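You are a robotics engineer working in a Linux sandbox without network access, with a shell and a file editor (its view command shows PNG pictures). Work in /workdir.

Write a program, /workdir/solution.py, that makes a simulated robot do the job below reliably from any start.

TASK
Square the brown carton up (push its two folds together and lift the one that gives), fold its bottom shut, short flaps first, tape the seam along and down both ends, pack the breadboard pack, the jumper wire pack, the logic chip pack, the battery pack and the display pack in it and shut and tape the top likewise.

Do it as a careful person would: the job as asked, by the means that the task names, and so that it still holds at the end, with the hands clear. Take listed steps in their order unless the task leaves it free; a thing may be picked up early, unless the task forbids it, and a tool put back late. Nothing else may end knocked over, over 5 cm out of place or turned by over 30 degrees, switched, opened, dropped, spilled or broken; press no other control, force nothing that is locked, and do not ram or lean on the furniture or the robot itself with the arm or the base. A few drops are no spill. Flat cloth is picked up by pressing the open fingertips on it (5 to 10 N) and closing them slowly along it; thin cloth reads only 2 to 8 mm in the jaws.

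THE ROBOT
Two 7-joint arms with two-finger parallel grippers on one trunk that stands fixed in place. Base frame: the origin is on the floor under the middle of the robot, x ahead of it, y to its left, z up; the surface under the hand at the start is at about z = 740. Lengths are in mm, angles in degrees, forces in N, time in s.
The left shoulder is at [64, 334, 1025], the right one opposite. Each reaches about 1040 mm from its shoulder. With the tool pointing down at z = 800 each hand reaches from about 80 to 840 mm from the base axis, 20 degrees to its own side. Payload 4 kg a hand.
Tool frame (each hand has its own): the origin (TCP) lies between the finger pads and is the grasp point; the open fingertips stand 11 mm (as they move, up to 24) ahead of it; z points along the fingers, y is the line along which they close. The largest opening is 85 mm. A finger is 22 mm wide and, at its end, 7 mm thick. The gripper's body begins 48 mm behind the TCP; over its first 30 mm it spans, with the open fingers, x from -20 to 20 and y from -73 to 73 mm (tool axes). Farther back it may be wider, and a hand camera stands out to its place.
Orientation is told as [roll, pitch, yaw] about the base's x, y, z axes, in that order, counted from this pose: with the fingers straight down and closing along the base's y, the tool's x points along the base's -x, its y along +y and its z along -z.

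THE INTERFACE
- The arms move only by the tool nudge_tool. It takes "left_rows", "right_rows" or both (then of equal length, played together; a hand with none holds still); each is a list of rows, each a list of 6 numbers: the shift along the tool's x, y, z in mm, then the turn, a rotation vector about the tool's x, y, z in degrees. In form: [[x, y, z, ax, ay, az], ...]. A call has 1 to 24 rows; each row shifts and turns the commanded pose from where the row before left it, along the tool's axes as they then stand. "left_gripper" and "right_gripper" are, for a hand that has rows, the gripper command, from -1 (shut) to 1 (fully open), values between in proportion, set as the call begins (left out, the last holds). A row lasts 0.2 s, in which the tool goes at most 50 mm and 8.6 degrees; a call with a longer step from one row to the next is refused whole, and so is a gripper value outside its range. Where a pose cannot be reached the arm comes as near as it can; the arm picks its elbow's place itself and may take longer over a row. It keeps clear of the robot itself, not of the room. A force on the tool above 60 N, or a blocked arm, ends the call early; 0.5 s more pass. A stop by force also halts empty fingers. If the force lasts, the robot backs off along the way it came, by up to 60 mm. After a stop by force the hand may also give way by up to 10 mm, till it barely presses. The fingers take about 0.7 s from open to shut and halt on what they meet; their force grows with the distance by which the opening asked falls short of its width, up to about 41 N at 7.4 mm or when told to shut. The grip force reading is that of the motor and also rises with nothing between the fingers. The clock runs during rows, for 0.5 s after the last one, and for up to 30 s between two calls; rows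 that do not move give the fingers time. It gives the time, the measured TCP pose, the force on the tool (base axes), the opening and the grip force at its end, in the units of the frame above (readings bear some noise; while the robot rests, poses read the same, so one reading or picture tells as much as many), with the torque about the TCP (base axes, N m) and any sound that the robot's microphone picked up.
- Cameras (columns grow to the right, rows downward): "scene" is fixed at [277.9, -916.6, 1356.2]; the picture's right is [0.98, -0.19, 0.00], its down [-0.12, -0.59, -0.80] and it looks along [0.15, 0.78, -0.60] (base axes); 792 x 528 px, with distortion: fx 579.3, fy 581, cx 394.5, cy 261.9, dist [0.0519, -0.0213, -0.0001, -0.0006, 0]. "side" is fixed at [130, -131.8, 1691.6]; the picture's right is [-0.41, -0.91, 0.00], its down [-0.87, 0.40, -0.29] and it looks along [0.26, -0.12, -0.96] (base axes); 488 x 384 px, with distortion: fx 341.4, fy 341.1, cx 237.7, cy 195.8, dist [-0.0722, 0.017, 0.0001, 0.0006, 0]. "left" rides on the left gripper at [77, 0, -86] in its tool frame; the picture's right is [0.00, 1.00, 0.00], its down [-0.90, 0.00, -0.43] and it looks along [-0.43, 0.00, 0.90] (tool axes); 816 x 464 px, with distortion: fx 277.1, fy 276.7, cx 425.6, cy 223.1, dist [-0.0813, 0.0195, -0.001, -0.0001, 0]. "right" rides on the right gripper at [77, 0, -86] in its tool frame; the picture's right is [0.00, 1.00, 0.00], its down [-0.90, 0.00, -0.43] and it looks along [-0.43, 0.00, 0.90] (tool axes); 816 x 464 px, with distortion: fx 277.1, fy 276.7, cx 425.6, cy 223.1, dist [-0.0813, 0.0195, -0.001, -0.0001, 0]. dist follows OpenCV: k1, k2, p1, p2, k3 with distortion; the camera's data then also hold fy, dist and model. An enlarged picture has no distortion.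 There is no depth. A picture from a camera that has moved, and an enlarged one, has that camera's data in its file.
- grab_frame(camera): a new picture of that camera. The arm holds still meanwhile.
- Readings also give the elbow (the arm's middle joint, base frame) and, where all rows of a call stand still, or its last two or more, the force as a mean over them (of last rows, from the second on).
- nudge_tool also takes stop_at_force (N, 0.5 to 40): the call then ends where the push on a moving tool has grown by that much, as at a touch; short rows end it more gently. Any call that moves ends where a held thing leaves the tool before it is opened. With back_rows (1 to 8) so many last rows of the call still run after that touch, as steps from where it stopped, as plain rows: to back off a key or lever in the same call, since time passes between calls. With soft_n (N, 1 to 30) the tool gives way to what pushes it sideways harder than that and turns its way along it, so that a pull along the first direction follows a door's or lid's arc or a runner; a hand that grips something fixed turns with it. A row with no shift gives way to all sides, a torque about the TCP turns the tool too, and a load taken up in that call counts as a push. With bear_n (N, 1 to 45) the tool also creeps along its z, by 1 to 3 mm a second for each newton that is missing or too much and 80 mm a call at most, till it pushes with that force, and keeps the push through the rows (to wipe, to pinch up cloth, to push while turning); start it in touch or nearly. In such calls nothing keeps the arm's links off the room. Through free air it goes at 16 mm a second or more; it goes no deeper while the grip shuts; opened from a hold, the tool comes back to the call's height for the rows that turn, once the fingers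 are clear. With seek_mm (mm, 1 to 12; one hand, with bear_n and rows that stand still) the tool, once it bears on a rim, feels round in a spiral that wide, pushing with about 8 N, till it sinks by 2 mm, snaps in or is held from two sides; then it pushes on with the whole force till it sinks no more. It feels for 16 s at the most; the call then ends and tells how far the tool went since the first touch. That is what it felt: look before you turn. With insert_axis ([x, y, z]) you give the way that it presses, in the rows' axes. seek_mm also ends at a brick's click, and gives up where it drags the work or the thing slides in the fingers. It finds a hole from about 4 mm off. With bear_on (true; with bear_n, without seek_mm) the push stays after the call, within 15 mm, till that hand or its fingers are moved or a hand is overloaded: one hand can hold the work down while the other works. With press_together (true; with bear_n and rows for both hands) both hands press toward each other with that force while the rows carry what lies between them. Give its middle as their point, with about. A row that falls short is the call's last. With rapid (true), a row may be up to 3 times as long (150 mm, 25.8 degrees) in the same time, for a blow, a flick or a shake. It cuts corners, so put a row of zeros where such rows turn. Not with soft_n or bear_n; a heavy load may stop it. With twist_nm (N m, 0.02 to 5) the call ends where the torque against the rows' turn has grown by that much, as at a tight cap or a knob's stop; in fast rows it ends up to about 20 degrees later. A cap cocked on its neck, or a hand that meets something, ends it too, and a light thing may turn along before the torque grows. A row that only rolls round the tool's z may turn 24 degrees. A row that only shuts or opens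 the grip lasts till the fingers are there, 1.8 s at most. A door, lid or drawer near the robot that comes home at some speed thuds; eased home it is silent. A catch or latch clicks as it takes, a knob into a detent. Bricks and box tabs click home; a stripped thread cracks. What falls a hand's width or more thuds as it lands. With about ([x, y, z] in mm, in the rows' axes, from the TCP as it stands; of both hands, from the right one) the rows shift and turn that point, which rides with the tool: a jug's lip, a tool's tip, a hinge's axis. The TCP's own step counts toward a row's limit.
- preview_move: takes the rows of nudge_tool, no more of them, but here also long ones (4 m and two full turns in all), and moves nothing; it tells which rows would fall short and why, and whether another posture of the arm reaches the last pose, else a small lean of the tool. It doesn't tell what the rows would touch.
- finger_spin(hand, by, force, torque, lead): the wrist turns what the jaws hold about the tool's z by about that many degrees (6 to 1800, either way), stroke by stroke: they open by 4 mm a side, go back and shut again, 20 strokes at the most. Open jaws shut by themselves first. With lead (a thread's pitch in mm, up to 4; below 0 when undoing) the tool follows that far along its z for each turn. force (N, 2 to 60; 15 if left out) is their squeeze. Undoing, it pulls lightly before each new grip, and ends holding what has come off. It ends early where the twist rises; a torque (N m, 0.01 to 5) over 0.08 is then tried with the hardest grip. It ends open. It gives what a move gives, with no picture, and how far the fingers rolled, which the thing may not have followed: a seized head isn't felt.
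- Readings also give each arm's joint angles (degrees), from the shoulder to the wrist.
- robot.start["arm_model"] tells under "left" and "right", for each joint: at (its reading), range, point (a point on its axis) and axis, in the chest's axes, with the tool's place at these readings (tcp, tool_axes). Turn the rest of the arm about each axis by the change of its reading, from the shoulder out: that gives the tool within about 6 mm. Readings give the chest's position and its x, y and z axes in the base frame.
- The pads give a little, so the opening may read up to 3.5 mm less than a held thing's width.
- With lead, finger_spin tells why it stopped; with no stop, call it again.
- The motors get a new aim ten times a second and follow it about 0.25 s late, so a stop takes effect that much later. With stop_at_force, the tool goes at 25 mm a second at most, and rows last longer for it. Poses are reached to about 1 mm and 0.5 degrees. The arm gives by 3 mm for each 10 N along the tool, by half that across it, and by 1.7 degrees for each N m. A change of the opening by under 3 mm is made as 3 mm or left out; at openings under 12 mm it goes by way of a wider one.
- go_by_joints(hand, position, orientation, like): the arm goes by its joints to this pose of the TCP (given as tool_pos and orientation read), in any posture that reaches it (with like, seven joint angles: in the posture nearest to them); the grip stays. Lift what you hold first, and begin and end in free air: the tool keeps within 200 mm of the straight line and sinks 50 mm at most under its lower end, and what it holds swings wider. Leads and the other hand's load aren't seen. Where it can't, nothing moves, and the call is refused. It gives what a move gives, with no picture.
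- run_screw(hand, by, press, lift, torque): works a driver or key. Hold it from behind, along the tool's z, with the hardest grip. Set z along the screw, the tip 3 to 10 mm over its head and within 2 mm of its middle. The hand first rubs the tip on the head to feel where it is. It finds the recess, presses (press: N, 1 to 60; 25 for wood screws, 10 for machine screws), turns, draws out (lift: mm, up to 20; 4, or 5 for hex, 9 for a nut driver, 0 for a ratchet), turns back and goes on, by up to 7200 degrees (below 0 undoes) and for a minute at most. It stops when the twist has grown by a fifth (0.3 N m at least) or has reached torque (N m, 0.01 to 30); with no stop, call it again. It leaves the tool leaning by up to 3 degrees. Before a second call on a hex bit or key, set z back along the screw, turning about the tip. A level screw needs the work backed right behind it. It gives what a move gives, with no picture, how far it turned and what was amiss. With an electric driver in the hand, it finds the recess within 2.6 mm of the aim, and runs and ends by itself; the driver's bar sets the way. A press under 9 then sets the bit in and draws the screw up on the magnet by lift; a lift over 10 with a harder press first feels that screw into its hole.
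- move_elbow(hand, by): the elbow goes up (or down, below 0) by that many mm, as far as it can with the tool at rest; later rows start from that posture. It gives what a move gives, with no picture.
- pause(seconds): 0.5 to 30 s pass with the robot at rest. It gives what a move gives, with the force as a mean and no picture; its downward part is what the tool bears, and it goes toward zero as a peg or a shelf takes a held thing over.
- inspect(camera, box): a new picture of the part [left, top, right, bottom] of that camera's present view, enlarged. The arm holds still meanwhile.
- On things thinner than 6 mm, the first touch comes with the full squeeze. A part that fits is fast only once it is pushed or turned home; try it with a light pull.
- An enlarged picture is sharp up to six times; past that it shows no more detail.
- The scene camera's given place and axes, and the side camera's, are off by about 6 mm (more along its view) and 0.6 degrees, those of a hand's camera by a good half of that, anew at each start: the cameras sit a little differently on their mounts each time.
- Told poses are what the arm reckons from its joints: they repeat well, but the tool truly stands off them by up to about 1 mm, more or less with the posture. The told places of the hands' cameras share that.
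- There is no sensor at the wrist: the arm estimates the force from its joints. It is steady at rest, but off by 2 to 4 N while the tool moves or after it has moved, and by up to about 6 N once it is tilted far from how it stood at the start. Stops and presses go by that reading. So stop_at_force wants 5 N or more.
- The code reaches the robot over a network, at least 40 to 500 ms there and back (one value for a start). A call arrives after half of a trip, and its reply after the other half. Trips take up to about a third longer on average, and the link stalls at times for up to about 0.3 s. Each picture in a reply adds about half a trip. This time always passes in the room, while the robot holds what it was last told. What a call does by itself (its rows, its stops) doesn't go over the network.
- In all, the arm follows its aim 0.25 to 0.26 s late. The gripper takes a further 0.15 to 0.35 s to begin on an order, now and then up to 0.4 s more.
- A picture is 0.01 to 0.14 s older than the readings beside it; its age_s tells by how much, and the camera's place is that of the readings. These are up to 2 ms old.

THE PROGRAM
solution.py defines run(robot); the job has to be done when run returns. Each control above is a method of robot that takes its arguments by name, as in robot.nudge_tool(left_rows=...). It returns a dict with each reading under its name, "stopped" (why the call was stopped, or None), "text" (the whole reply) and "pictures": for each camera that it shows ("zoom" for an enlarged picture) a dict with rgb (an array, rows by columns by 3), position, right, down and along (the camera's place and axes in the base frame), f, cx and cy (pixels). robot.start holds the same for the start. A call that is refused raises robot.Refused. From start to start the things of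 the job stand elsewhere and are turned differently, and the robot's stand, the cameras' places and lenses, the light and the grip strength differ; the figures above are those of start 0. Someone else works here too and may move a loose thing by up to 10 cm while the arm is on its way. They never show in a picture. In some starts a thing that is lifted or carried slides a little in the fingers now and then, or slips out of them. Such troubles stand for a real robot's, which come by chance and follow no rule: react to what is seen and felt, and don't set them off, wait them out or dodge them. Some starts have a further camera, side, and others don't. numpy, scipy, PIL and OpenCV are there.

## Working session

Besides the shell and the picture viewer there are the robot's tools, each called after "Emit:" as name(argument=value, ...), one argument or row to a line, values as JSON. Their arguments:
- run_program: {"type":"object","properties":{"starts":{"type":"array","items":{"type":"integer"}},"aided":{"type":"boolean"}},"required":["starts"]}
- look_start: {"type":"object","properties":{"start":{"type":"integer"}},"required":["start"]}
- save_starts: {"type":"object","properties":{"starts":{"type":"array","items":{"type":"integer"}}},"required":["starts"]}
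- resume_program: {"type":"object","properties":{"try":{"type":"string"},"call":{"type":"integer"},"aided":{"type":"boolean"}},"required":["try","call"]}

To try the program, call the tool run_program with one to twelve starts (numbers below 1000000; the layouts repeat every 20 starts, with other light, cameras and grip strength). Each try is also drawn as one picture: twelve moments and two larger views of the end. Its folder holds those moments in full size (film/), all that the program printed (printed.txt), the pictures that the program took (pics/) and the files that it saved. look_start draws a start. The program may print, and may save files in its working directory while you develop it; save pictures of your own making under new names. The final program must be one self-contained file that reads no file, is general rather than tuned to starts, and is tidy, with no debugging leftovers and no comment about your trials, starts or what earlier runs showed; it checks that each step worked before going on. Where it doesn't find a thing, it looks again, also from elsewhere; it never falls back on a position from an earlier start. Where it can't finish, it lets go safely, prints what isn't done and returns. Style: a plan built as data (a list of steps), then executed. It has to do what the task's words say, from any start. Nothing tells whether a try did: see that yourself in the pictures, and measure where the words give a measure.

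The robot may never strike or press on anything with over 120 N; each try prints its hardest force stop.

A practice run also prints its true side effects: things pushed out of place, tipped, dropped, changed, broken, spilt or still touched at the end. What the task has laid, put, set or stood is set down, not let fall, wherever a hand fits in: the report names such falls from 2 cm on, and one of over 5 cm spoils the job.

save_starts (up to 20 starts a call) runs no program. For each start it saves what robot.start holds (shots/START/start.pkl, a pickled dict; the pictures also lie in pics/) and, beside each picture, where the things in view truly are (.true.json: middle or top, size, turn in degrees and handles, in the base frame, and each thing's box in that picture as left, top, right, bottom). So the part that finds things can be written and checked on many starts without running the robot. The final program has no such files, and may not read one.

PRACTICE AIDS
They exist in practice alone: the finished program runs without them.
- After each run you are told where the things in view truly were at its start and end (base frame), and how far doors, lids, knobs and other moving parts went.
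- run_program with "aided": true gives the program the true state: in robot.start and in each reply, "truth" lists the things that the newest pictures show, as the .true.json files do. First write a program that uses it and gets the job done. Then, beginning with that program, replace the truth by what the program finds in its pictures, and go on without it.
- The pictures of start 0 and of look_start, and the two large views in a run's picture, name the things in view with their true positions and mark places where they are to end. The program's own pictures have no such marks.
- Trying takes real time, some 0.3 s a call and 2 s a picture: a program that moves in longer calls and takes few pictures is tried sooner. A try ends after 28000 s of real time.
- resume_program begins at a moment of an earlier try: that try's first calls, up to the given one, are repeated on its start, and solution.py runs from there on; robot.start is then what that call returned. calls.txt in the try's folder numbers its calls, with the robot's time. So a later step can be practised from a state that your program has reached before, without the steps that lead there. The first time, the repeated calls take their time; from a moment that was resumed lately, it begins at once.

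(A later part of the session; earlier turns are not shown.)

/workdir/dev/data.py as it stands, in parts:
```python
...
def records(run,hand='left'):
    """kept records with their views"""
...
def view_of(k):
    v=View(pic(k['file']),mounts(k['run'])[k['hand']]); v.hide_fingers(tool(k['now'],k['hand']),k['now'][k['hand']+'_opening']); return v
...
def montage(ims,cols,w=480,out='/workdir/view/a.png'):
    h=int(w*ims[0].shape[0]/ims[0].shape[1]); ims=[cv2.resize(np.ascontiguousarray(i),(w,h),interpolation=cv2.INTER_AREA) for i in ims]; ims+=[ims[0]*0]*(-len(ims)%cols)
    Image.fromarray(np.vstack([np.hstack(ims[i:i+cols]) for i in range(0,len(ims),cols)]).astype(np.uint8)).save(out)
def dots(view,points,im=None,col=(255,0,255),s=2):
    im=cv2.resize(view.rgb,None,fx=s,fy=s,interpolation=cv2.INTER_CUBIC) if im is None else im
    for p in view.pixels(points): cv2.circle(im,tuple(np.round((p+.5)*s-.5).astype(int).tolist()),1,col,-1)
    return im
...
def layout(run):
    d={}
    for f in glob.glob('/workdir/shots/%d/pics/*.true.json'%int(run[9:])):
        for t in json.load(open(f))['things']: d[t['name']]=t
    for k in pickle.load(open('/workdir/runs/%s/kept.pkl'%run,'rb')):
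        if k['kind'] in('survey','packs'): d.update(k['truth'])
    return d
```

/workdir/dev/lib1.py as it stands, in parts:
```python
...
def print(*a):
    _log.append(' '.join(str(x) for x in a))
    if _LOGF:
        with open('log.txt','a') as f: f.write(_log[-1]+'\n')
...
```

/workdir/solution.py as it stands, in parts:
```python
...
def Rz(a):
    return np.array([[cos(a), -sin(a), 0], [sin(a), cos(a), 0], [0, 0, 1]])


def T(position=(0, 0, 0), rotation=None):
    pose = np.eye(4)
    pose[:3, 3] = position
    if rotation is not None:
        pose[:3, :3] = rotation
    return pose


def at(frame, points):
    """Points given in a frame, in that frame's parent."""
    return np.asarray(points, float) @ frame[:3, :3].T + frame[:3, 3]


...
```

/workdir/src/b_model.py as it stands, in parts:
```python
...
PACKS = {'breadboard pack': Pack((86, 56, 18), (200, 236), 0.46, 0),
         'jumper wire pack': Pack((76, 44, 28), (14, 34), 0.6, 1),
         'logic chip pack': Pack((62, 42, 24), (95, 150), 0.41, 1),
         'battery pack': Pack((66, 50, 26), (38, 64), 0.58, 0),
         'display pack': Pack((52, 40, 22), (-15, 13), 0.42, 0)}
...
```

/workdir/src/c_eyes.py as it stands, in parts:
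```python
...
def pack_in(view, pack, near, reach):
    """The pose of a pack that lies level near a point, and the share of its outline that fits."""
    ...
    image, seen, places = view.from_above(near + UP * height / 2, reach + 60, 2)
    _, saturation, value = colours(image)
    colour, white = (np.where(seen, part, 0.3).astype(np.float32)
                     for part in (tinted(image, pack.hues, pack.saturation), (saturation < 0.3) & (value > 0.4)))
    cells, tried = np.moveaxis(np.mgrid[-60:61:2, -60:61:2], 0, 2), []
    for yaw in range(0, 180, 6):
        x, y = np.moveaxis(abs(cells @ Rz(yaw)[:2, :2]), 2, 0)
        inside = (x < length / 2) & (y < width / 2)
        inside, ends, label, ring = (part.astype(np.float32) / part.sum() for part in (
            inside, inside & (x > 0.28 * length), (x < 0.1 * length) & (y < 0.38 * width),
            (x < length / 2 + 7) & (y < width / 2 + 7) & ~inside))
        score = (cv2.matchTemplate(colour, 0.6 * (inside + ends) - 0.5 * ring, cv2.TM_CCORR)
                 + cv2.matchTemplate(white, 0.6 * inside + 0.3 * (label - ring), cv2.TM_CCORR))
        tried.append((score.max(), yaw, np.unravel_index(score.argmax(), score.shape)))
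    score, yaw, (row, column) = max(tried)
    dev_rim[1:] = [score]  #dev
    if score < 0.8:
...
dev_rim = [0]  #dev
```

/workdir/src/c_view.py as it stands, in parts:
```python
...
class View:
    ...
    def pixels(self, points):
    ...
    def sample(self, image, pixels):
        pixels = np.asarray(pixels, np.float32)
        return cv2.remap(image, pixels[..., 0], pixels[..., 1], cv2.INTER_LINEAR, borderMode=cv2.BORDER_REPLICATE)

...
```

```bash
cd /workdir && cat src/z_dev.py build res dev/m3.py dev/m4.py dev/m_res.py dev/data.py dev/v_pack.py dev/v_flat.py dev/v_carton.py dev/dry2.py dev/col.py dev/mg.py
```

```text
import pickle, copy, traceback
np.set_printoptions(precision=1, suppress=True, linewidth=170)
def f1(v): return '('+','.join('%.1f'%x for x in v)+')'
class Dev:
    dry=False
    def __init__(s): s.n=0; s.truth={}; s.fresh=set(); s.static={}; s.kept=[]; s.end='bottom'; s.only=None; s.zooms=True; s.lastq={}
    def log(s,*a):
        with open('log.txt','a') as f: f.write(' '.join(str(x) for x in a)+'\n')
    def eat(s,r):
        s.fresh=set()
        for t in r.get('truth',[]) or []: s.truth[t['name']]=t; s.fresh.add(t['name'])
    def called(s,arms,name,r):
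        s.n+=1; s.eat(r)
        if name in('nudge_tool','go_by_joints'):
            for h in HANDS:
                q=np.array(r[h+'_joint angles']); print(s.n,h[0],*q.round().astype(int),file=open('joints.txt','a')); m=min((np.array([175,126,175,145,175,117,175])-abs(q)).min(),q[3]-2)
                if (m<7 or q[5]<8) and norm(q-s.lastq.get(h,0))>25: s.log('  J#%d'%s.n,h,q.round().astype(int)); s.lastq[h]=q
        for l in r['text'].split('\n'):
            k=l.split(':')[0]
            if l and not any(k.endswith(x) for x in ('tool_pos','orientation','wrist_force','moment','opening','gripper_force','joint angles','elbow','chest position','chest axes','mean force','stops so far',"tool's z of")) and k!='t' and name in('nudge_tool','go_by_joints','pause'):
                s.log('  TXT#%d'%s.n,l[:200].replace("the force on the tool changed by as much as was asked; the commanded pose now lies on the row's line, as far along as the tool got",'touch'))
    def cs(s):
        o=[]
        for n in sorted(s.fresh):
            t=s.truth[n]
            if n=='brown carton': o.append('C(%d,%d,%d)y%d t%d'%(*t['centre'],t['yaw'],t['tilt']))
            elif n.startswith('brown carton') and 'now' in t:
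                k=''.join(w[0] for w in n.split()[2:])
                if k in('bw','rw') or (k=='lw' and abs(t['now']-90)<1.5): continue
                if abs(t['now'])>=1.5 and abs(t['now']-90)>=1: o.append(k+'=%d'%round(t['now']))
        return ' '.join(o)
    def note(s,tag,*extra):
        a=s.job.arms; R=s.job.carton.frame[:3,:3].T if s.job.carton is not None and s.job.carton.frame[2,2]>.9 else np.eye(3)
        o='%s #%d t%.0f'%(tag,s.n,a.now['t'])
        for h in HANDS: o+=' |%s d%s F%s w%.0f'%(h[0],f1(R@a.give(h)),'('+','.join('%.0f'%x for x in R@a.force(h))+')',a.opening(h))
        if a.holding['right']: o+=' M%.2f'%(R@a.now['right_moment'])[0]
        s.log(o,'|',s.cs(),*extra)
    def zoom(s,top,size=480,c='scene'):
        if s.dry or not s.zooms: return
        a=s.job.arms
        if c not in s.static: s.static[c]=a.picture(c)
        pic=s.static[c]; P=top[:3,3]-pic['position']; z=P@pic['along']
        u,v=pic['cx']+pic['f']*(P@pic['right'])/z,pic['cy']+pic['f']*(P@pic['down'])/z; w=size/z*pic['f']/2
        H,W=pic['rgb'].shape[:2]; hh=w*H/W
        u=np.clip(u,min(w,W/2),max(W-w,W/2)); v=np.clip(v,min(hh,H/2),max(H-hh,H/2))
        a.call('inspect',camera=c,box=[int(max(0,u-w)),int(max(0,v-hh)),int(min(W,u+w)),int(min(H,v+hh))])
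    def keep(s,kind,x):
        s.kept.append(dict(n=s.n,kind=kind,guess=copy.deepcopy(x.__dict__ if hasattr(x,'__dict__') else x),truth={n:s.truth[n] for n in s.fresh},t=s.job.arms.now['t'],now={k:v for k,v in s.job.arms.now.items() if k not in('pictures','truth','arm_model')}))
        pickle.dump(s.kept,open('kept.pkl','wb'))
    def true_gun(s):
        if 'red tape gun' not in s.fresh: s.job.arms.picture('scene')
        t=s.truth['red tape gun']; return T(t['centre'],Rz(t['yaw']))
    def true_carton(s,c):
        N={'front':'brown carton',**{k:'brown carton %s wall'%k for k in('back','left','right')}}
        seen={n:s.truth[n] for n in s.fresh}
        def wall(k):
            if N[k] in seen: return np.array(seen[N[k]]['centre'])
        for cam in ('scene','right'):
            if all(wall(k) is not None for k in N): break
            s.job.arms.picture(cam); seen.update({n:s.truth[n] for n in s.fresh})
        W={k:wall(k) for k in N}
        for k,o,p,q in (('front','back','left','right'),('back','front','left','right'),('left','right','front','back'),('right','left','front','back')):
            if W[k] is None and all(W[j] is not None for j in (o,p,q)): W[k]=W[p]+W[q]-W[o]
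        if any(v is None for v in W.values()): s.log('  truth incomplete',list(seen)); return
        mid=sum(W.values())/4; y=W['left']-W['right']; x=W['back']-W['front']; ny,nx=('right','left'),('front','back')
        if y@c.frame[:3,1]<0: y=-y; ny=ny[::-1]
        if x@c.frame[:3,0]<0: x=-x; nx=nx[::-1]
        y/=norm(y); c.skew=float(np.degrees(np.arcsin(x@y/norm(x)))); x=x-y*(x@y); x/=norm(x)
        R=np.stack([x,y,np.cross(x,y)],1); D=R@c.frame[:3,:3].T; d=mid-c.frame[:3,3]; dy=heading(D[:,0]+[D[1,1],-D[0,1],0])
        c.frame=T(np.r_[mid[:2],c.frame[2,3]],Rz(dy)@c.frame[:3,:3])
        for i,k in enumerate(nx+ny):
            t=seen.get('brown carton %s %s flap'%(k,s.end))
            if t: c.flaps[i]=t['now']
        s.log('  carton #%d'%s.n,f1(mid),'yaw %.1f moved'%heading(R[:,0]),f1(d),'%.1f skew %.1f flaps'%(dy,c.skew),f1(c.flaps))
    def save(s,k):
        j=s.job; d={a:b for a,b in j.__dict__.items() if a not in('arms','eyes','carton')}
        st=dict(job=d,carton=j.carton and j.carton.__dict__,holding=j.arms.holding,end=s.end,n=s.n,k=k,eyes={a:b for a,b in j.eyes.__dict__.items() if a!='arms'})
        pickle.dump(st,open('state_%d.pkl'%k,'wb'))
    def load(s,blob):
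        import base64,zlib; st=pickle.loads(zlib.decompress(base64.b64decode(blob))); j=s.job; j.__dict__.update(st['job']); j.arms.holding=st['holding']; s.end=st['end']; s.n=st['n']; j.eyes.__dict__.update(st['eyes'])
        if st['carton']: j.carton=Carton(None); j.carton.__dict__.update(st['carton'])
        return st['k']
    def steps(s,first=0,last=99):
        for k,(what,fn,*args) in list(enumerate(plan()))[first:last+1]:
            s.save(k); s.log('== %d %s (after call %d, t%.0f)'%(k,what,s.n,s.job.arms.now['t'])); fn(s.job,*args)
dev=Dev()
def run(robot):
    dev.dry=type(robot).__name__=='Dry'; dev.eat(robot.start)
    job=dev.job=Job(robot)
    try: main(job)
    except Trouble as e:
        dev.log('TROUBLE',e,[f.name+':%d'%f.lineno for f in traceback.extract_tb(e.__traceback__)][3:]); dev.note('trouble',job.arms.now['left_joint angles'],job.arms.now['right_joint angles']); job.arms.picture('scene')
#!/bin/bash
# build main.py [eyes.py]: development build
cd /workdir; cat src/a_base.py src/b_model.py src/c_view.py src/c_eyes.py ${2:-src/c_truth.py} src/d_job.py src/z_dev.py $1 > solution.py
#!/usr/bin/env python3
"""res try k [last] [eyes]: build a solution that resumes at step k of that try"""
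import sys,glob,pickle,base64,zlib,os
d=sorted(glob.glob('/workdir/runs/%s*'%sys.argv[1]))[0]; k=int(sys.argv[2]); raw=open('%s/state_%d.pkl'%(d,k),'rb').read()
last=sys.argv[3] if len(sys.argv)>3 else '99'
extra=open('/workdir/dev/extra.py').read() if os.path.exists('/workdir/dev/extra.py') else ''
open('/workdir/dev/m_res.py','w').write("def before(job): pass\ndef after(job): pass\n"+extra+"\ndef main(job):\n    k=dev.load(%r); before(job); dev.steps(k,%s); after(job)\n"%(base64.b64encode(zlib.compress(raw)).decode(),last))
os.system('/workdir/build dev/m_res.py '+' '.join(sys.argv[4:]))
print(os.path.basename(d),'call',pickle.loads(raw)['n'])
PK={'breadboard pack':(479,35,753),'jumper wire pack':(499,118,758),'logic chip pack':(365,47,756),'battery pack':(397,128,757),'display pack':(306,138,755)}
PLACE=(390,-235.)
def main(job):
    a=job.arms
    job.flat=T([382,-163,740],Rz(13)); job.place=np.array(PLACE,float); job.gun=job.gun_home=T([405,-512,769],Rz(7))
    job.packs={n:T(p,Rz(173)) for n,p in PK.items()}
    for h in HANDS: a.fly(h,tips_at([400,-60 if h=='left' else -420,960],attitude(0 if h=='left' else -30),OPEN))
    dev.steps()
    job.look_at_carton()
def main(job):
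    a=job.arms
    a.fly('right',job.camera_over([520,-560],420)); a.fly('left',job.camera_over([480,-130],420))
    for h in HANDS: a.picture(h); dev.keep('survey',h)
    Tr=dev.truth
    a.move(left=job.camera_over(np.mean([Tr[n]['centre'] for n in PACKS if n in Tr],0),230)); a.picture('left'); dev.keep('packs',0)
def before(job): pass
def after(job): pass
def before(job): dev.zooms=True
def after(job):
    job.look_at_carton()
    a=job.arms; top=job.carton.top()
    a.go(left=top@T([0,0,0],Rz(-90))@job.camera_over([-230,0],-740+110,-20) if False else a.aimed['left'])

def main(job):
    k=dev.load('eJytlVto01AYx9O1dZ0bOBF1IGIfvEwf9qDCHAqJ7kG0MEVFYV62tEmbbG0STxO2jk3rRnWbxwt6vMwbTl8UROeYorOQIPrg5cXLBEFhKAgKW2UqyIaXpEkYLWsWnN9DTvj+//Plly8558Rdp54UYOloQaXQWcf7kXbjFsJkgEZwDidFhFhZTYAHdFlECossCQAZQ7CoBtABnouKQAqI6CSC7rQTwXyO0i0nkQ9LoEqHHx1CW1Cpz+HLSyAmH7opMSbQ2pS84CrU0a6rTuhYg6qqqjb+USN98WEi8ndUFqfhBpuI9FgbUZCahs6QxCFmGlOgPYMpNJ/g8rkOImZWR2V8RcnmziVjKXz+2/ew7Xy3jBmRHE5crZ4eJ4w8bvpM3bm34kLhm30KNmF81X2edmJifdyXpvSolDUMH6EtUYd2914f+JXCS8cG2390nhlHXfsNjD7aTxh53PSZ+oV1zLvlP/8TqisEWMES8/Anz9XUlc94wtPFHDvdnbzV9mBp/+KP+Aqmf0EJtkHpK8wrL09dTBpl5Zt3lJWtfSeS7KJlEaFzuXLb8DeOvP49yoeSR/V6cri64Ebr3pk5XiMbMxgmRUvMK7NL+l4NpvC8Aw/vvdl0V86ocryFMPK46cvQa2utu+k9ZK+bboEM1EfTK2mGH9Ak5edJQHm1rB14eSSuQ2bU/nmAMPKy6cvQlR054Az4dpvwxXXqSqaBt4EF9BSRPa3WyPGgNXKPTeQZYT7EBrwBhhWmSKw0T0K8zZr4sk3iIj8pijSITRG3p8UaF6Otca/ZxaXYqHokTBUXa5wEl7LGPWsPV4LTNE6aQruRcQsQdIXpoIhULUACkef0cy4IyEm25/5nA3sWeofxp8u6BuefGsj6XZoIIy+bvgx9c0TJBRrU4pLd7TlaTzeg9fhIMy/UiR9U7jApRCfiTqSpvee6tLiP6+MTWR/fmnRxfZuSOErtTO4qunc7kWvUm53P8GGK5UJaR5ldPgy6ARtiRPX8l6CT5igEnSIvIOjgkO8WdNQjXxF00TFa2yChO8JLnKhPtfoMZjuyG3R5JHGkeFNf1n807uudeWSoa+yFnD3P9H3nDj5+vu1LDj3zMzAN/0IYrXg5d9/OfCIX4dbKNrl6dbY+7uuet/E9mFOs2CGUolLZX64MpSU='); before(job); dev.steps(k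,99); after(job)
import sys,glob,json,pickle,re,os,time,numpy as np,cv2,builtins
from PIL import Image
np.set_printoptions(precision=1,suppress=True,linewidth=170)
def f1(v): return '('+','.join('%.1f'%x for x in v)+')'
G={}; exec(''.join(open('/workdir/src/%s.py'%n).read() for n in('a_base','b_model','c_view','c_eyes')),G); globals().update({k:v for k,v in G.items() if not k.startswith('__')})
def pic(f):
    d=json.load(open(f[:-4]+'.json')); d['rgb']=np.array(Image.open(f).convert('RGB')); return d
def tool(now,h): return T(now[h+'_tool_pos'],Rotation.from_euler('xyz',now[h+'_orientation'],degrees=True).as_matrix()@DOWN)
_M={}
def mounts(run):
    s=int(run.split('start')[1])
    if s not in _M:
        f='/workdir/runs/%s/mounts.pkl'%run
        if os.path.exists(f): _M[s]=pickle.load(open(f,'rb'))
        else:
            st=pickle.load(open('/workdir/shots/%d/start.pkl'%s,'rb')); _M[s]={h:find_mount(st['pictures'][h],tool(st,h))[0] for h in HANDS}; pickle.dump(_M[s],open(f,'wb'))
    return _M[s]
def records(run,hand='left'):
    """kept records with their views"""
    d='/workdir/runs/'+run; K=pickle.load(open(d+'/kept.pkl','rb')); files=[f for f in sorted(glob.glob(d+'/pics/*_%s.png'%hand)) if '/000_' not in f]
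    pos=[np.array(json.load(open(f[:-4]+'.json'))['position']) for f in files]; used=len(files)
    out=[]
    for k in K[::-1]:
        if (k['kind']=='gun' or (k['kind']=='survey' and k['guess']=='right'))!=(hand=='right'): continue
        c=at(tool(k['now'],hand),CAMERA_AT)
        j=[i for i in range(used) if norm(pos[i]-c)<2.5]
        if j: used=j[-1]; k['file']=files[used]; k['run']=run; k['hand']=hand; out.append(k)
    return out[::-1]
def view_of(k):
    v=View(pic(k['file']),mounts(k['run'])[k['hand']]); v.hide_fingers(tool(k['now'],k['hand']),k['now'][k['hand']+'_opening']); return v
def carton_truth(run):
    o={}
    for l in open('/workdir/runs/%s/log.txt'%run):
        m=re.match(r'\s+carton #(\d+) (\(.*?\)) yaw (\S+) moved (\(.*?\)) (\S+) skew (\S+) flaps (\(.*?\))',l)
        if m: o[int(m[1])]=dict(mid=np.array(eval(m[2])),dy=float(m[5]),skew=float(m[6]),flaps=np.array(eval(m[7])))
    return o
def montage(ims,cols,w=480,out='/workdir/view/a.png'):
    h=int(w*ims[0].shape[0]/ims[0].shape[1]); ims=[cv2.resize(np.ascontiguousarray(i),(w,h),interpolation=cv2.INTER_AREA) for i in ims]; ims+=[ims[0]*0]*(-len(ims)%cols)
    Image.fromarray(np.vstack([np.hstack(ims[i:i+cols]) for i in range(0,len(ims),cols)]).astype(np.uint8)).save(out)
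def dots(view,points,im=None,col=(255,0,255),s=2):
    im=cv2.resize(view.rgb,None,fx=s,fy=s,interpolation=cv2.INTER_CUBIC) if im is None else im
    for p in view.pixels(points): cv2.circle(im,tuple(np.round((p+.5)*s-.5).astype(int).tolist()),1,col,-1)
    return im
def survey_runs(): return sorted((os.path.basename(d) for d in glob.glob('/workdir/runs/04[46]*')),key=lambda r:int(r[9:]))
def layout(run):
    d={}
    for f in glob.glob('/workdir/shots/%d/pics/*.true.json'%int(run[9:])):
        for t in json.load(open(f))['things']: d[t['name']]=t
    for k in pickle.load(open('/workdir/runs/%s/kept.pkl'%run,'rb')):
        if k['kind'] in('survey','packs'): d.update(k['truth'])
    return d
from data import *
E=[]; LAY={}
for run in survey_runs():
    L=layout(run); R=records(run); RR=records(run,'right'); l=[k for k in R if k['kind']=='survey'][-1]; r=[k for k in RR if k['kind']=='survey'][-1]
    ed=table_edges([view_of(l),view_of(r)]); tr=tray_in(view_of(l),ed[0]); t=L['black goods tray']; LAY[int(run[9:])]=dict(L=L,edges=ed)
    o='%s edges %s tray %s'%(run[9:],f1(ed),None if tr is None else (f1(tr[:2,3]-t['centre'][:2]),'%.1f'%wrap(heading(tr[:,0])-t['yaw']-90,180)))
    for k in R:
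        if k['kind']!='packs': continue
        v=view_of(k)
        for n,p in PACKS.items():
            t0=time.time(); f=pack_in(v,p,np.r_[t['centre'][:2],744+p.size[2]/2],200)
            if f is None: o+=' %s None %.2f'%(n[:3],dev_rim[1]); continue
            e=np.r_[f[:2,3]-L[n]['centre'][:2],wrap(heading(f[:,0])-L[n]['yaw']-90,180),dev_rim[1:]]; E.append(e)
            if norm(e[:2])>3 or abs(e[2])>2 or e[3]<.95 or e[4]<.5: o+=' %s %s %.2f %.2f'%(n[:3],f1(e[:3]),e[3],e[4])
    print(o)
pickle.dump(LAY,open('/workdir/dev/layouts.pkl','wb'))
np.set_printoptions(precision=2); E=np.array(E); print(E.mean(0),E.std(0),time.time()-t0)
for run in ('045_start2','044_start13'):
  for k in records(run):
    if k['kind'] in PACKS and k['kind'] in k['truth']:
        p=PACKS[k['kind']]; t=k['truth'][k['kind']]; v=view_of(k)
        if t['centre'][2]>880: f=pack_in_hand(v,p,k['guess']); x=dev_rim[1:]
        else: f=pack_in(v,p,np.r_[k['guess'][:2,3],t['centre'][2]],110); x=np.array(dev_rim[1:])
        print(k['n'],k['kind'][:5],t['centre'][2],None if f is None else (f1(f[:3,3]-t['centre']),'%.1f'%wrap(heading(f[:,0])-t['yaw']-90,180)),x)
from data import *
ims=[]
for run in sorted(os.path.basename(d) for d in glob.glob('/workdir/runs/044*')):
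    R=records(run); RR=records(run,'right')
    t=[k for k in R+RR if 'brown carton' in k['truth']][0]['truth']['brown carton']; F=T([*t['centre'][:2],740],Rz(t['yaw']+90)); mid=at(F,[0,-76.4,0])
    for k in [R[1],RR[1]]+[k for k in R if k['kind']=='flat']:
        v=view_of(k); t0=time.time(); f,sh=carton_in(v,flat_carton([450,-270],0),250,range(-48,49,6))
        print(run[9:],k['hand'],k['kind'],'%.2f'%sh,f1(F[:3,:3].T@(f.frame[:3,3]-mid)),'%.1f %.1f'%(heading(f.frame[:3,1])-180-t['yaw'],f.skew),'%.1fs'%(time.time()-t0))
        if k['kind']=='flat': ims.append(dots(v,dev_rim[0])[:700,300:1400])
montage(ims[:4],2,900)
from data import *
rng=np.random.default_rng(0); ims=[]; big=len(sys.argv)>1
for run in ['044_start13','044_start2','045_start2','042_start17']:
    TR=carton_truth(run); lastf=None
    for k in records(run):
        if k['kind']!='carton': continue
        n=min(x for x in TR if x>=k['n']); t=TR[n]; g=k['guess']; c=Carton(g['frame'],g['skew'],g['flaps'],g['under']); v=view_of(k)
        if lastf is not None and norm(v.pose-lastf)<.5 and k['n']-ln<3: continue
        lastf=v.pose; ln=k['n']
        c0=c.varied(np.r_[rng.uniform(-70,70,2),rng.uniform(-20,20),np.zeros(5)]) if big else c
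        t0=time.time(); f,sh=carton_in(v,c0); D=f.frame[:3,:3]@c.frame[:3,:3].T
        print(run[:3],run[9:],k['n'],'share %.2f'%sh,'d',f1((f.frame[:3,3]-t['mid'])),'yaw %.1f skew %.1f'%(heading(D[:,0])-t['dy'],f.skew-t['skew']),f1(f.flaps-t['flaps']),t['flaps'].round(),'%.1fs'%(time.time()-t0))
        if run=='044_start13' or k['n'] in(263,272,302): ims.append(dots(v,dev_rim[0])[:640,500:1200])
montage(ims,4,480)
"""dry2.py start [code]: run solution.py on an ideal robot"""
from dry import *
class Dry2(Dry): pass
def patch():
    old=Dry.nudge_tool
    def nt(s,**a):
        job=s.G['dev'].job; s.held=job.grip if job.arms.holding['right']==22 else None
        for k in a:
            if k.endswith('rows'):
                r=np.array(a[k]); assert len(r)<=24 and np.linalg.norm(r[:,:3],axis=1).max()<=50 and np.linalg.norm(r[:,3:],axis=1).max()<=8.6
        s.lastw=dict(s.w); r=old(s,**a)
        for h in HANDS:
            if s.w[h]<1 and s.P[h][2,3]<800 and s.lastw[h]>30: r[h+'_opening']=s.w[h]=(22 if s.P[h][1,3]<-420 else s.lastw[h]-18)
        return r
    Dry.nudge_tool=nt
patch()
os.makedirs('/tmp/dry',exist_ok=True); os.chdir('/tmp/dry'); open('log.txt','w')
rb=Dry(int(sys.argv[1])); G={'__name__':'sol'}; exec(open('/workdir/solution.py').read(),G); rb.G=G
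if len(sys.argv)>2: exec(sys.argv[2])
G['run'](rb); print('t',rb.t,'calls',rb.n)
L=open('log.txt').read(); [print('  ',k[1],'%.0f'%v[0],*v[1:]) for k,v in list(rb.W.items())[:14]]; print(L[L.find('TROUBLE'):] if 'TROUBLE' in L else '')
if os.environ.get('Q'):
    for n,t,q in Dry.H:
        if any(k in t for k in os.environ['Q'].split(',')): print(n,t,*q)
"""sphere models"""
from lib1 import *
def hand(w):
    S=[]; a=tip_ahead(w)
    for s in (1,-1):
        for z in (a-5,a-15,a-25):
            for x in (-6,6): S.append((x,s*(w/2+4),z,5))
        o=63+(75-63)*w/85
        for t in (0,.33,.66,1):
            for x in (-10,10): S.append((x,s*((w/2+12)*(1-t)+(o-10)*t),-22-48*t,10))
    for z in (-75,-100,-130): S.append((0,0,z,38))
    for y in (-8,8):
        for z in (-98,-115): S.append((-44,y,z,13))
    S.append((84,0,-102,22)); S.append((55,0,-110,12))
    for y in (-25,25): S.append((60,y,-155,25))
    for z in (-170,-205,-240,-275,-309): S.append((0,0,z,47))
    return np.array(S,float)
def gun():
    S=[]
    for a in range(0,360,30):
        for z in (-14,14): S.append((37+40*cos(a),7+40*sin(a),z,15))
    for z in (-16,0,14): S.append((141.5,-51.5,z,12.5))
    for t in (.25,.5,.75): S.append((141.5-70*t,-51.5+25*t,-20,10))
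    for x in range(-140,-30,20): S.append((x,-19,0,14))
    return np.array(S,float)
def put(S,P): return np.c_[S[:,:3]@P[:3,:3].T+P[:3,3],S[:,3]]
def limb(a,b,r,n=7): return np.array([list(a+(b-a)*t)+[r] for t in np.linspace(0,1,n)])
def gap(A,B):
    d=np.linalg.norm(A[:,None,:3]-B[None,:,:3],axis=2)-A[:,None,3]-B[None,:,3]; i,j=np.unravel_index(d.argmin(),d.shape); return d[i,j],A[i,:3],B[j,:3]
def arm(h,P,q,w):
    sg=SG[h]; a,b=np.radians(q[0]*sg[0]),np.radians(q[1]*sg[1]); E=SH[h]+L1*np.array([np.cos(a)*np.sin(b),np.sin(a)*np.sin(b),np.cos(b)]); W=P[:3,3]-L3*P[:3,2]
    return np.vstack([put(hand(w),P),limb(W,E,48),limb(E,SH[h],52)])
import sys,numpy as np,builtins
from kin2 import sols,LIM,SW
print=builtins.print
G={}; exec(open('/workdir/src/a_base.py').read()+open('/workdir/src/b_model.py').read()+open('/workdir/src/d_job.py').read(),G); globals().update({k:v for k,v in G.items() if not k.startswith('__')})
def mg(h,P,full=False,sw=60):
    s=sols(h,P)
    if s is None: return (-99,None) if full else -99
    Q,E,W=s; Q=Q[:,0]; m=np.minimum(Q-LIM[:,0],LIM[:,1]-Q).min(1); m=np.minimum(m,(E[:,2]-900)/5); m[np.abs(np.degrees(SW))>sw]=-99
    return (round(m.max()),Q[m.argmax()].round()) if full else round(m.max())
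PL=((385,-235),(385,-285),(430,-235),(430,-285),(480,-235),(480,-285))
```

```bash
cd /workdir && sed -i 's|(part.astype(np.float32) / part.sum() for part in (|((part / part.sum()).astype(np.float32) for part in (|' src/c_eyes.py && time ./py dev/v_pack.py 2>&1 | tail -60; nproc; cat dev/dry.py
```

```text
0 edges (232.0,-790.0) tray ('(-0.8,-0.6)', '0.2') bre (-1.7,-1.8,0.1) 1.16 0.48 jum (-2.5,-1.9,0.4) 1.14 0.73 log (-3.4,-2.0,0.6) 1.20 0.90 bat (-2.5,-2.0,-0.0) 1.25 0.51 dis (-4.0,-2.9,0.1) 0.99 0.65
1 edges (276.0,-746.0) tray ('(9.7,0.7)', '0.2') bre (3.9,0.5,0.1) 1.24 0.72 jum (3.2,-0.2,-0.2) 1.11 0.60 log (4.5,0.2,0.8) 1.19 0.99 bat (3.2,-0.6,1.9) 1.23 0.38 dis (4.0,-0.2,0.7) 0.90 0.69
2 edges (280.0,-638.0) tray ('(0.8,6.9)', '-0.1')
3 edges (228.0,-690.0) tray ('(2.7,-1.1)', '-0.1') bre (-1.3,-3.5,-0.1) 1.20 1.00 jum (-1.6,-4.4,-0.2) 1.20 0.67 bat (-1.3,-1.6,0.2) 1.22 0.47 dis (-2.2,-2.0,2.3) 1.14 0.56
4 edges (228.0,-790.0) tray ('(-2.2,3.0)', '-0.6') bat (-2.1,2.3,0.0) 1.22 0.53
5 edges (276.0,-742.0) tray ('(2.4,3.6)', '0.0') bat (0.9,2.5,-0.0) 1.24 0.49 dis (1.1,3.0,2.1) 1.13 0.64
6 edges (280.0,-690.0) tray ('(3.7,2.4)', '0.8') bat (3.1,-0.3,0.6) 1.23 0.52
7 edges (232.0,-790.0) tray ('(4.5,1.6)', '0.2') log (2.2,-2.3,0.5) 1.18 0.91 dis (2.6,-4.2,0.1) 1.09 0.50
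8 edges (224.0,-638.0) tray ('(7.1,1.8)', '-1.6') bat (3.1,1.3,-0.1) 1.22 0.55
9 edges (280.0,-742.0) tray ('(5.5,2.4)', '-0.0') dis (3.6,0.8,0.6) 1.11 0.47
10 edges (236.0,-694.0) tray ('(6.1,-1.5)', '-0.3') bre (0.2,-3.2,-1.0) 1.12 0.68 log (1.5,-2.7,0.5) 1.17 0.68 dis (3.1,-1.7,0.5) 1.16 0.47
11 edges (328.0,-738.0) tray ('(3.5,2.3)', '-0.2')
12 edges (276.0,-790.0) tray ('(0.6,2.0)', '-0.2') bre (-3.3,0.7,-0.2) 1.25 0.59 jum (-2.9,1.1,-0.1) 1.15 0.61 dis (-4.2,-0.0,3.9) 0.90 0.54
13 edges (276.0,-686.0) tray ('(1.6,2.7)', '-0.4')
14 edges (232.0,-686.0) tray ('(3.7,2.6)', '-0.3') bre (0.7,-0.4,-0.6) 1.18 0.38
15 edges (280.0,-638.0) tray ('(3.0,4.8)', '0.1') bat (2.6,1.8,0.4) 1.22 0.54
16 edges (232.0,-686.0) tray ('(5.1,7.4)', '0.0') bre (0.6,4.2,-0.4) 1.19 0.70 jum (1.4,18.2,-0.9) 1.21 0.47 log (-1.1,4.4,-0.9) 1.13 0.58 bat (2.2,3.1,-0.4) 1.20 0.47 dis (0.5,5.1,-4.3) 1.12 0.30
17 edges (228.0,-686.0) tray ('(0.7,2.0)', '0.1')
18 edges (232.0,-690.0) tray ('(2.5,2.2)', '0.1')
19 edges (224.0,-742.0) tray ('(-3.1,0.6)', '-0.4') bre (-3.5,-1.7,0.4) 1.20 0.98 log (-3.1,-1.5,1.1) 1.14 0.95 bat (-2.9,-0.8,2.2) 1.20 0.51 dis (-4.1,-3.3,1.0) 1.11 0.49
[ 0.03 -0.06  0.13  1.16  0.67] [2.19 2.77 0.97 0.08 0.17] 0.11674857139587402
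177 bread 753.0 ('(-1.9,1.3,0.0)', '-0.0') [1.16 0.63]
179 bread 753.0 ('(0.3,1.3,0.0)', '0.0') [1.23 0.69]
184 bread 919.0 ('(1.8,4.1,-0.5)', '0.1') [array([-5.42, -1.43, -3.58]), np.float64(0.6515151515151515)]
189 bread 756.0 ('(2.2,1.5,0.0)', '0.3') [1.23 0.62]
191 jumpe 758.0 ('(0.8,1.5,0.0)', '3.1') [0.93 0.3 ]
193 jumpe 758.0 ('(2.1,5.1,0.0)', '0.9') [0.88 0.8 ]
195 jumpe 758.0 ('(1.6,2.3,0.0)', '0.2') [1.03 0.62]
197 jumpe 758.0 ('(0.8,1.9,0.0)', '0.0') [1.1  0.72]
202 jumpe 923.0 ('(6.5,19.5,18.0)', '0.3') [array([ 19.26,  18.41, -14.94]), np.float64(0.4666666666666667)]
207 jumpe 761.0 ('(-7.3,-8.2,0.0)', '0.1') [0.99 0.31]
209 logic 756.0 ('(0.0,1.3,0.0)', '-0.1') [1.02 0.35]
211 logic 756.0 ('(1.2,2.5,0.0)', '-0.1') [0.95 0.37]
216 logic 921.0 ('(0.4,1.8,0.2)', '0.0') [array([ 1.61,  0.31, -1.53]), np.float64(0.8166666666666667)]
221 logic 787.0 ('(-0.5,-0.3,0.0)', '0.5') [1.12 0.73]
223 batte 757.0 None [0.72]
225 batte 757.0 ('(0.8,2.1,0.0)', '-0.2') [0.85 0.39]
230 batte 924.0 ('(0.5,1.4,-1.6)', '-0.5') [array([-0.49, -1.63,  3.04]), np.float64(0.6101694915254238)]
235 batte 778.0 ('(3.2,0.9,0.0)', '-0.5') [1.17 0.69]
237 displ 755.0 ('(0.6,0.8,0.0)', '0.2') [1.09 0.51]
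239 displ 755.0 ('(0.9,1.6,0.0)', '1.0') [1.09 0.55]
244 displ 915.0 ('(0.2,1.3,0.8)', '0.2') [array([-1.4 , -3.8 , -4.98]), np.float64(0.7321428571428571)]
249 displ 802.0 ('(1.3,1.2,0.0)', '0.7') [1.21 0.85]
176 bread 753.0 ('(0.1,-0.6,0.0)', '-0.3') [1.23 0.79]
178 bread 753.0 ('(-0.5,-1.1,0.0)', '-0.4') [1.25 0.69]
183 bread 922.0 ('(1.0,2.6,-0.6)', '0.7') [array([-2.69,  1.86, -4.34]), np.float64(0.7142857142857143)]
188 bread 756.0 ('(-0.2,-0.3,0.0)', '0.4') [1.21 0.71]
190 jumpe 758.0 ('(-0.3,-1.3,0.0)', '-0.2') [1.12 0.55]
192 jumpe 758.0 ('(-8.2,-1.0,0.0)', '-0.3') [1.16 0.37]
2
"""dry.py: run solution.py on an ideal robot, tracking joint margins"""
import sys,pickle,runpy,os,builtins
import lib1,col
from lib1 import *
print=builtins.print
class Dry:
    class Refused(Exception): pass
    def __init__(s,start,truth=()):
        s.start=pickle.load(open('/workdir/shots/%d/start.pkl'%start,'rb')); s.t=0; s.truth=list(truth)
        s.P={h:T(s.start[h+'_tool_pos'],rpy2R(s.start[h+'_orientation'])) for h in HANDS}
        s.q={h:np.array(s.start[h+'_joint angles']) for h in HANDS}; s.w={h:85. for h in HANDS}; s.low={h:99 for h in HANDS}; s.n=0; s.held=None
    def tag(s):
        import traceback
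        return [f.name+':%d'%f.lineno for f in traceback.extract_stack() if f.filename=='<string>' and f.name not in('call','move','move_one','both','roll','run','main','steps','go')][-2:]
    W={}; H=[]
    def warn(s,h,m,q):
        t=s.tag(); k=(t[-1].split(':')[0],h,s.G['dev'].end)
        if k not in s.W or m<s.W[k][0]: s.W[k]=(m,t,s.n+1,q)
    def rep(s):
        r=dict(t=s.t,text='',stopped=None,truth=s.truth,pictures={}); s.n+=1
        for h in HANDS:
            r.update({h+'_tool_pos':s.P[h][:3,3].copy(),h+'_orientation':R2rpy(s.P[h][:3,:3]),h+'_wrist_force':[0,0,0],h+'_opening':s.w[h],h+'_joint angles':s.q[h],h+'_gripper_force':0,h+'_moment':[0,0,0]})
        return r
    def track(s,h,far=False):
        S=sols(h,s.P[h])
        if S is None: return -99
        Q=S[0].reshape(-1,7); Q=s.q[h]+wrap(Q-s.q[h]); m=np.minimum(Q-LIM[:,0],LIM[:,1]-Q).min(1)
        d=np.linalg.norm(Q-s.q[h],axis=1); i=(d-(0 if far else 1.2)*np.minimum(m,20)).argmin(); s.q[h]=Q[i]; return m[i]
    def nudge_tool(s,**a):
        lo={h:(99,0) for h in HANDS}; near=(99,)
        for h in HANDS:
            if h+'_gripper' in a: s.w[h]=42.5*(a[h+'_gripper']+1)
        n=len(a.get('left_rows',a.get('right_rows')))
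        for k in range(n):
            for h in HANDS:
                if h+'_rows' not in a: continue
                r=a[h+'_rows'][k]
                s.P[h]=s.P[h]@T(r[:3],Rot.from_rotvec(r[3:],degrees=True).as_matrix()); m=s.track(h)
                if m<lo[h][0]: lo[h]=m,s.q[h]
            A={h:col.arm(h,s.P[h],s.q[h],s.w[h]) for h in HANDS}
            if s.held is not None: A['right']=np.vstack([A['right'],col.put(col.gun(),s.P['right']@inv(s.held))])
            g=col.gap(A['left'],A['right'])
            if g[0]<near[0]: near=g
        for h in HANDS:
            if lo[h][0]<3: s.warn(h,lo[h][0],np.round(lo[h][1]))
        if near[0]<7: s.warn('gap',near[0],np.round(near[1]))
        s.H.append((s.n+1,s.tag()[-1],[np.round(s.q[h]).astype(int) for h in HANDS])); s.t+=.8+.2*n; return s.rep()
    def go_by_joints(s,hand,position,orientation,like=None):
        s.P[hand]=T(position,rpy2R(orientation)); old=s.q[hand]
        if like is not None: s.q[hand]=np.array(like)
        s.track(hand,True); s.t+=1+np.abs(old-s.q[hand]).max()/30; return s.rep()
    def pause(s,seconds): s.t+=seconds; return s.rep()
    def grab_frame(s,camera): r=s.rep(); r['pictures']={camera:s.start['pictures'].get(camera)}; return r
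    def inspect(s,camera,box): r=s.rep(); r['pictures']={'zoom':s.start['pictures'].get(camera)}; return r
if __name__=='__main__':
    os.makedirs('/tmp/dry',exist_ok=True); os.chdir('/tmp/dry'); open('log.txt','w')
    import json,glob
    st=int(sys.argv[1]); tr=[t for f in glob.glob('/workdir/shots/%d/pics/*.true.json'%st) for t in json.load(open(f))['things']]
    rb=Dry(st,tr)
    if len(sys.argv)>2: exec(sys.argv[2])
    runpy.run_path('/workdir/solution.py')['run'](rb); print('t',rb.t,'calls',rb.n)
    print(''.join(l for l in open('log.txt') if 'fly' in l and 'margin' in l))
real	0m17.587s
user	0m27.073s
sys	0m0.380s
```

```bash
cd /workdir && cat > dev/v_pack2.py <<'EOF'
from data import *
ims=[]
for run,ns in (('045_start2',(191,202,207,209,223,225)),('044_start13',(190,192))):
  for k in records(run):
    if k['n'] in ns:
        p=PACKS[k['kind']]; t=k['truth'][k['kind']]; v=view_of(k)
        f=pack_in(v,p,np.r_[k['guess'][:2,3],t['centre'][2]],110)
        im=dots(v,dev_rim[0]) if f is not None else dots(v,np.array([t['centre']]))
        c=(v.pixels(np.array(t['centre']))[0]*2).astype(int); x0=np.clip(c[0]-300,0,im.shape[1]-600); y0=np.clip(c[1]-220,0,im.shape[0]-440)
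        ims.append(im[y0:y0+440,x0:x0+600])
k=[k for k in records('046_start16') if k['kind']=='packs'][0]; v=view_of(k); L=layout('046_start16'); n='jumper wire pack'; f=pack_in(v,PACKS[n],np.array(L[n]['centre']),200); im=dots(v,dev_rim[0]); c=(v.pixels(np.array(L[n]['centre']))[0]*2).astype(int); x0=np.clip(c[0]-300,0,im.shape[1]-600); y0=np.clip(c[1]-220,0,im.shape[0]-440); ims.append(im[y0:y0+440,x0:x0+600])
montage(ims,3,600)
EOF
./py dev/v_pack2.py
```

```text
(no output)
```

View /workdir/view/a.png

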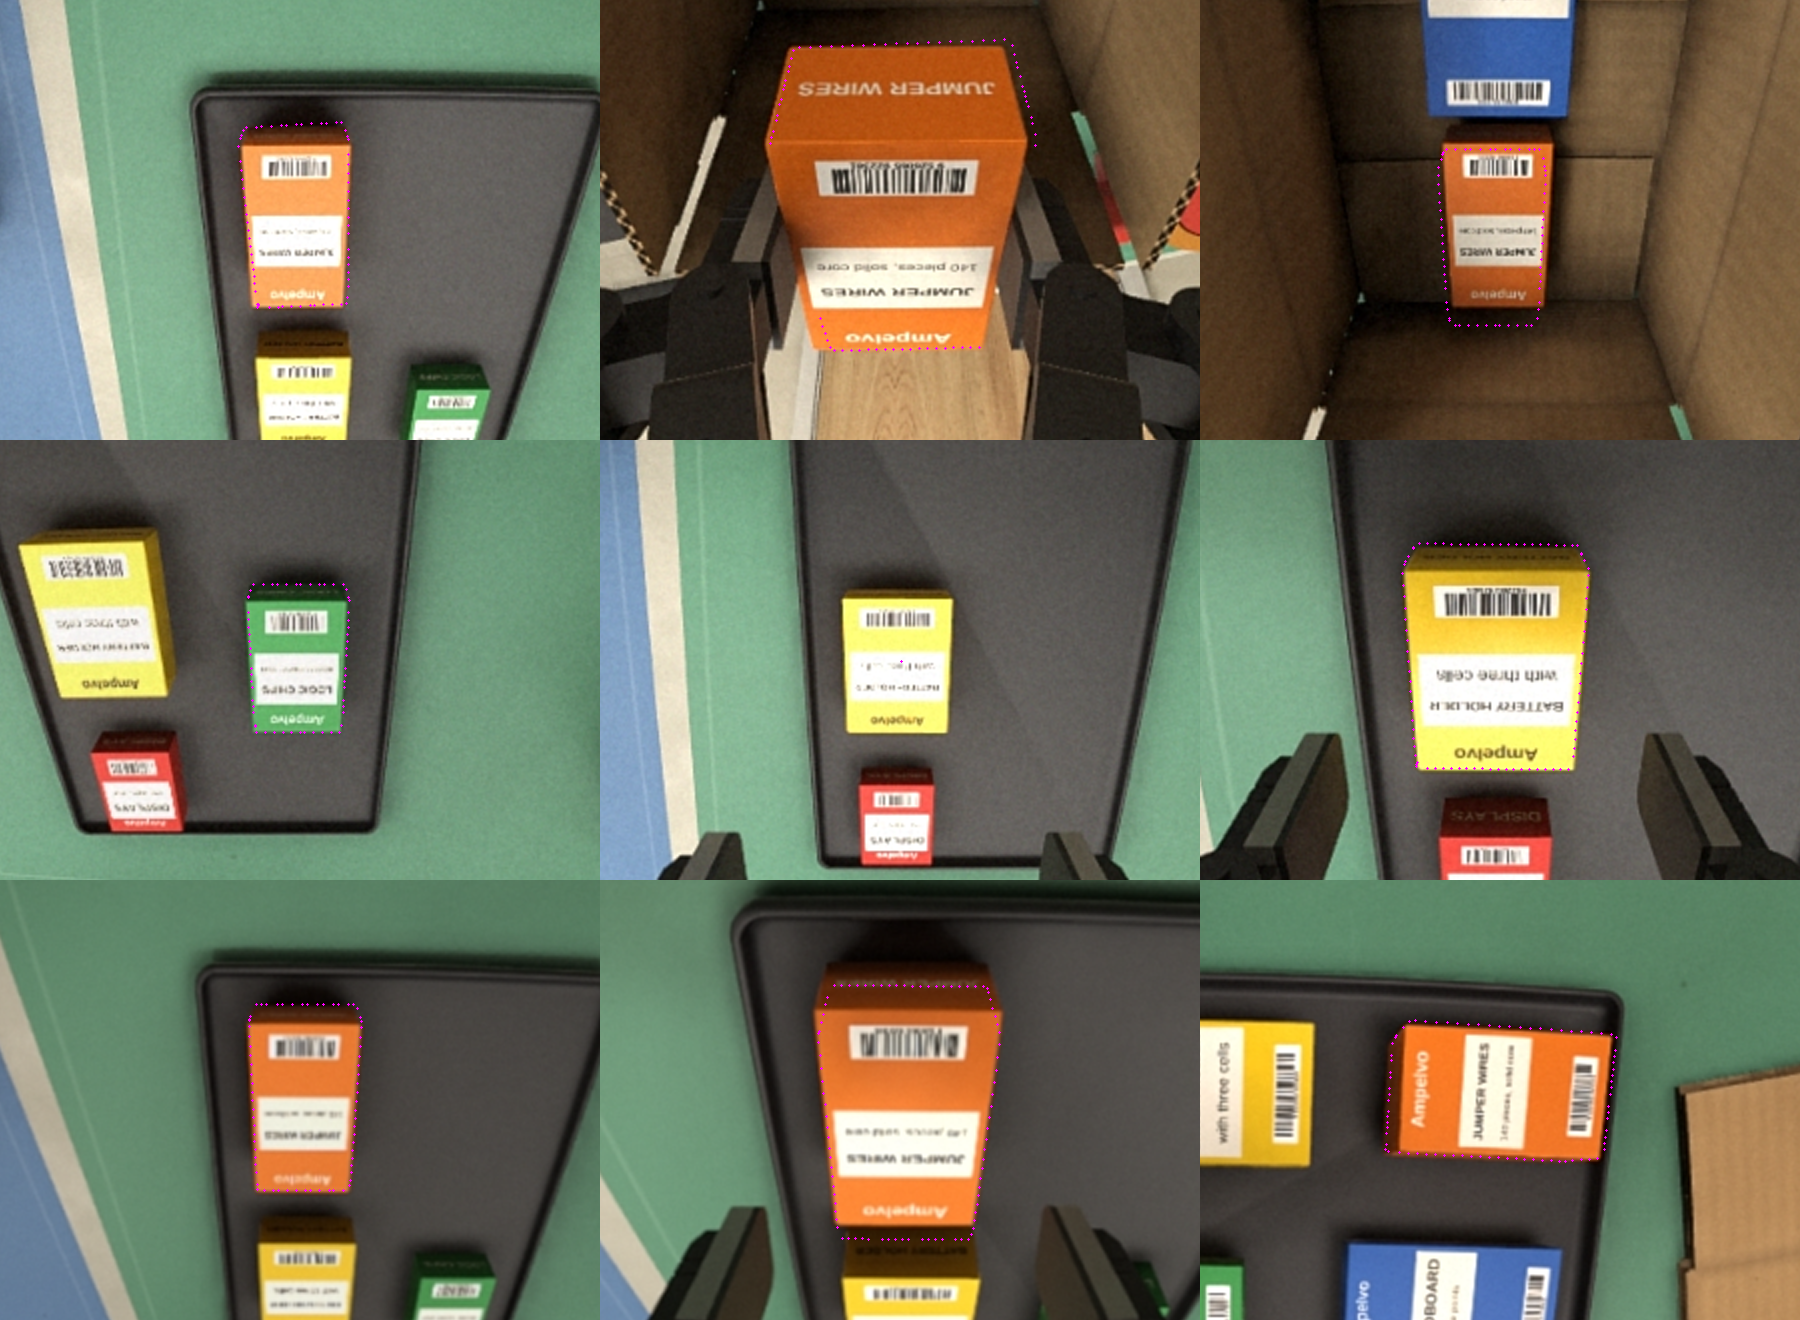

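```bash
cd /workdir && cat > dev/v_pack3.py <<'EOF'
from data import *
ims=[]
for k in records('045_start2'):
    if k['n'] in (179,197,211,225,239):
        p=PACKS[k['kind']]; t=k['truth'][k['kind']]; v=view_of(k); F=T(t['centre'],Rz(t['yaw']+90))
        g=np.stack(np.meshgrid(np.linspace(-.6,.6,361)*p.size[0],np.linspace(-.6,.6,361)*p.size[1],[p.size[2]/2],indexing='xy'),-1)[:,:,0]
        im=v.sample(v.rgb,v.pixels(at(F,g)).reshape(361,361,2)); ims.append(im)
        f=im.astype(float); ch=f.max(2)-f.min(2); 
        def cross(pr):
            m=(np.percentile(pr,90)+np.percentile(pr,5))/2; i=np.flatnonzero(np.diff((pr>m).astype(int))); return (i+.5)/300-.6
        a=cross(ch[130:230].mean(0)); print(k['kind'],np.round((a-(a[0]+a[-1])/2)/(a[-1]-a[0]),3).tolist(),round(a[-1]-a[0],3))
        for c in ((a[1]+a[2])/2,(a[3]+a[4])/2):
            j=int((c+.6)*300); b=cross(ch[:,j-8:j+8].mean(1)); print('   ',np.round((b-(b[0]+b[-1])/2)/(b[-1]-b[0]),3).tolist(),round(b[-1]-b[0],3))
montage(ims,5,360)
EOF
./py dev/v_pack3.py
```

```text
breadboard pack [-0.5, -0.453, -0.34, -0.093, 0.19, 0.42, 0.433, 0.5] 1.0
    [-0.5, -0.363, 0.363, 0.5] 0.997
    [-0.5, -0.432, 0.435, 0.5] 1.03
jumper wire pack [-0.5, -0.428, -0.31, -0.098, 0.219, 0.402, 0.415, 0.5] 1.02
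    [-0.5, -0.322, 0.322, 0.5] 0.993
    [-0.5, -0.416, 0.419, 0.5] 1.033
logic chip pack [-0.5, -0.418, -0.27, -0.132, 0.266, 0.378, 0.408, 0.5] 1.013
    [-0.5, -0.315, 0.322, 0.5] 0.993
    [-0.5, -0.426, 0.416, 0.5] 1.033
battery pack [-0.5, -0.409, -0.276, -0.107, 0.26, 0.5] 1.027
    [-0.5, -0.34, 0.343, 0.5] 1.0
    [-0.5, -0.42, 0.423, 0.5] 1.04
display pack [-0.5, -0.394, -0.219, -0.139, 0.316, 0.365, 0.394, 0.5] 1.033
    [-0.5, -0.301, 0.301, 0.5] 1.003
    [-0.5, -0.423, 0.416, 0.5] 1.033
```

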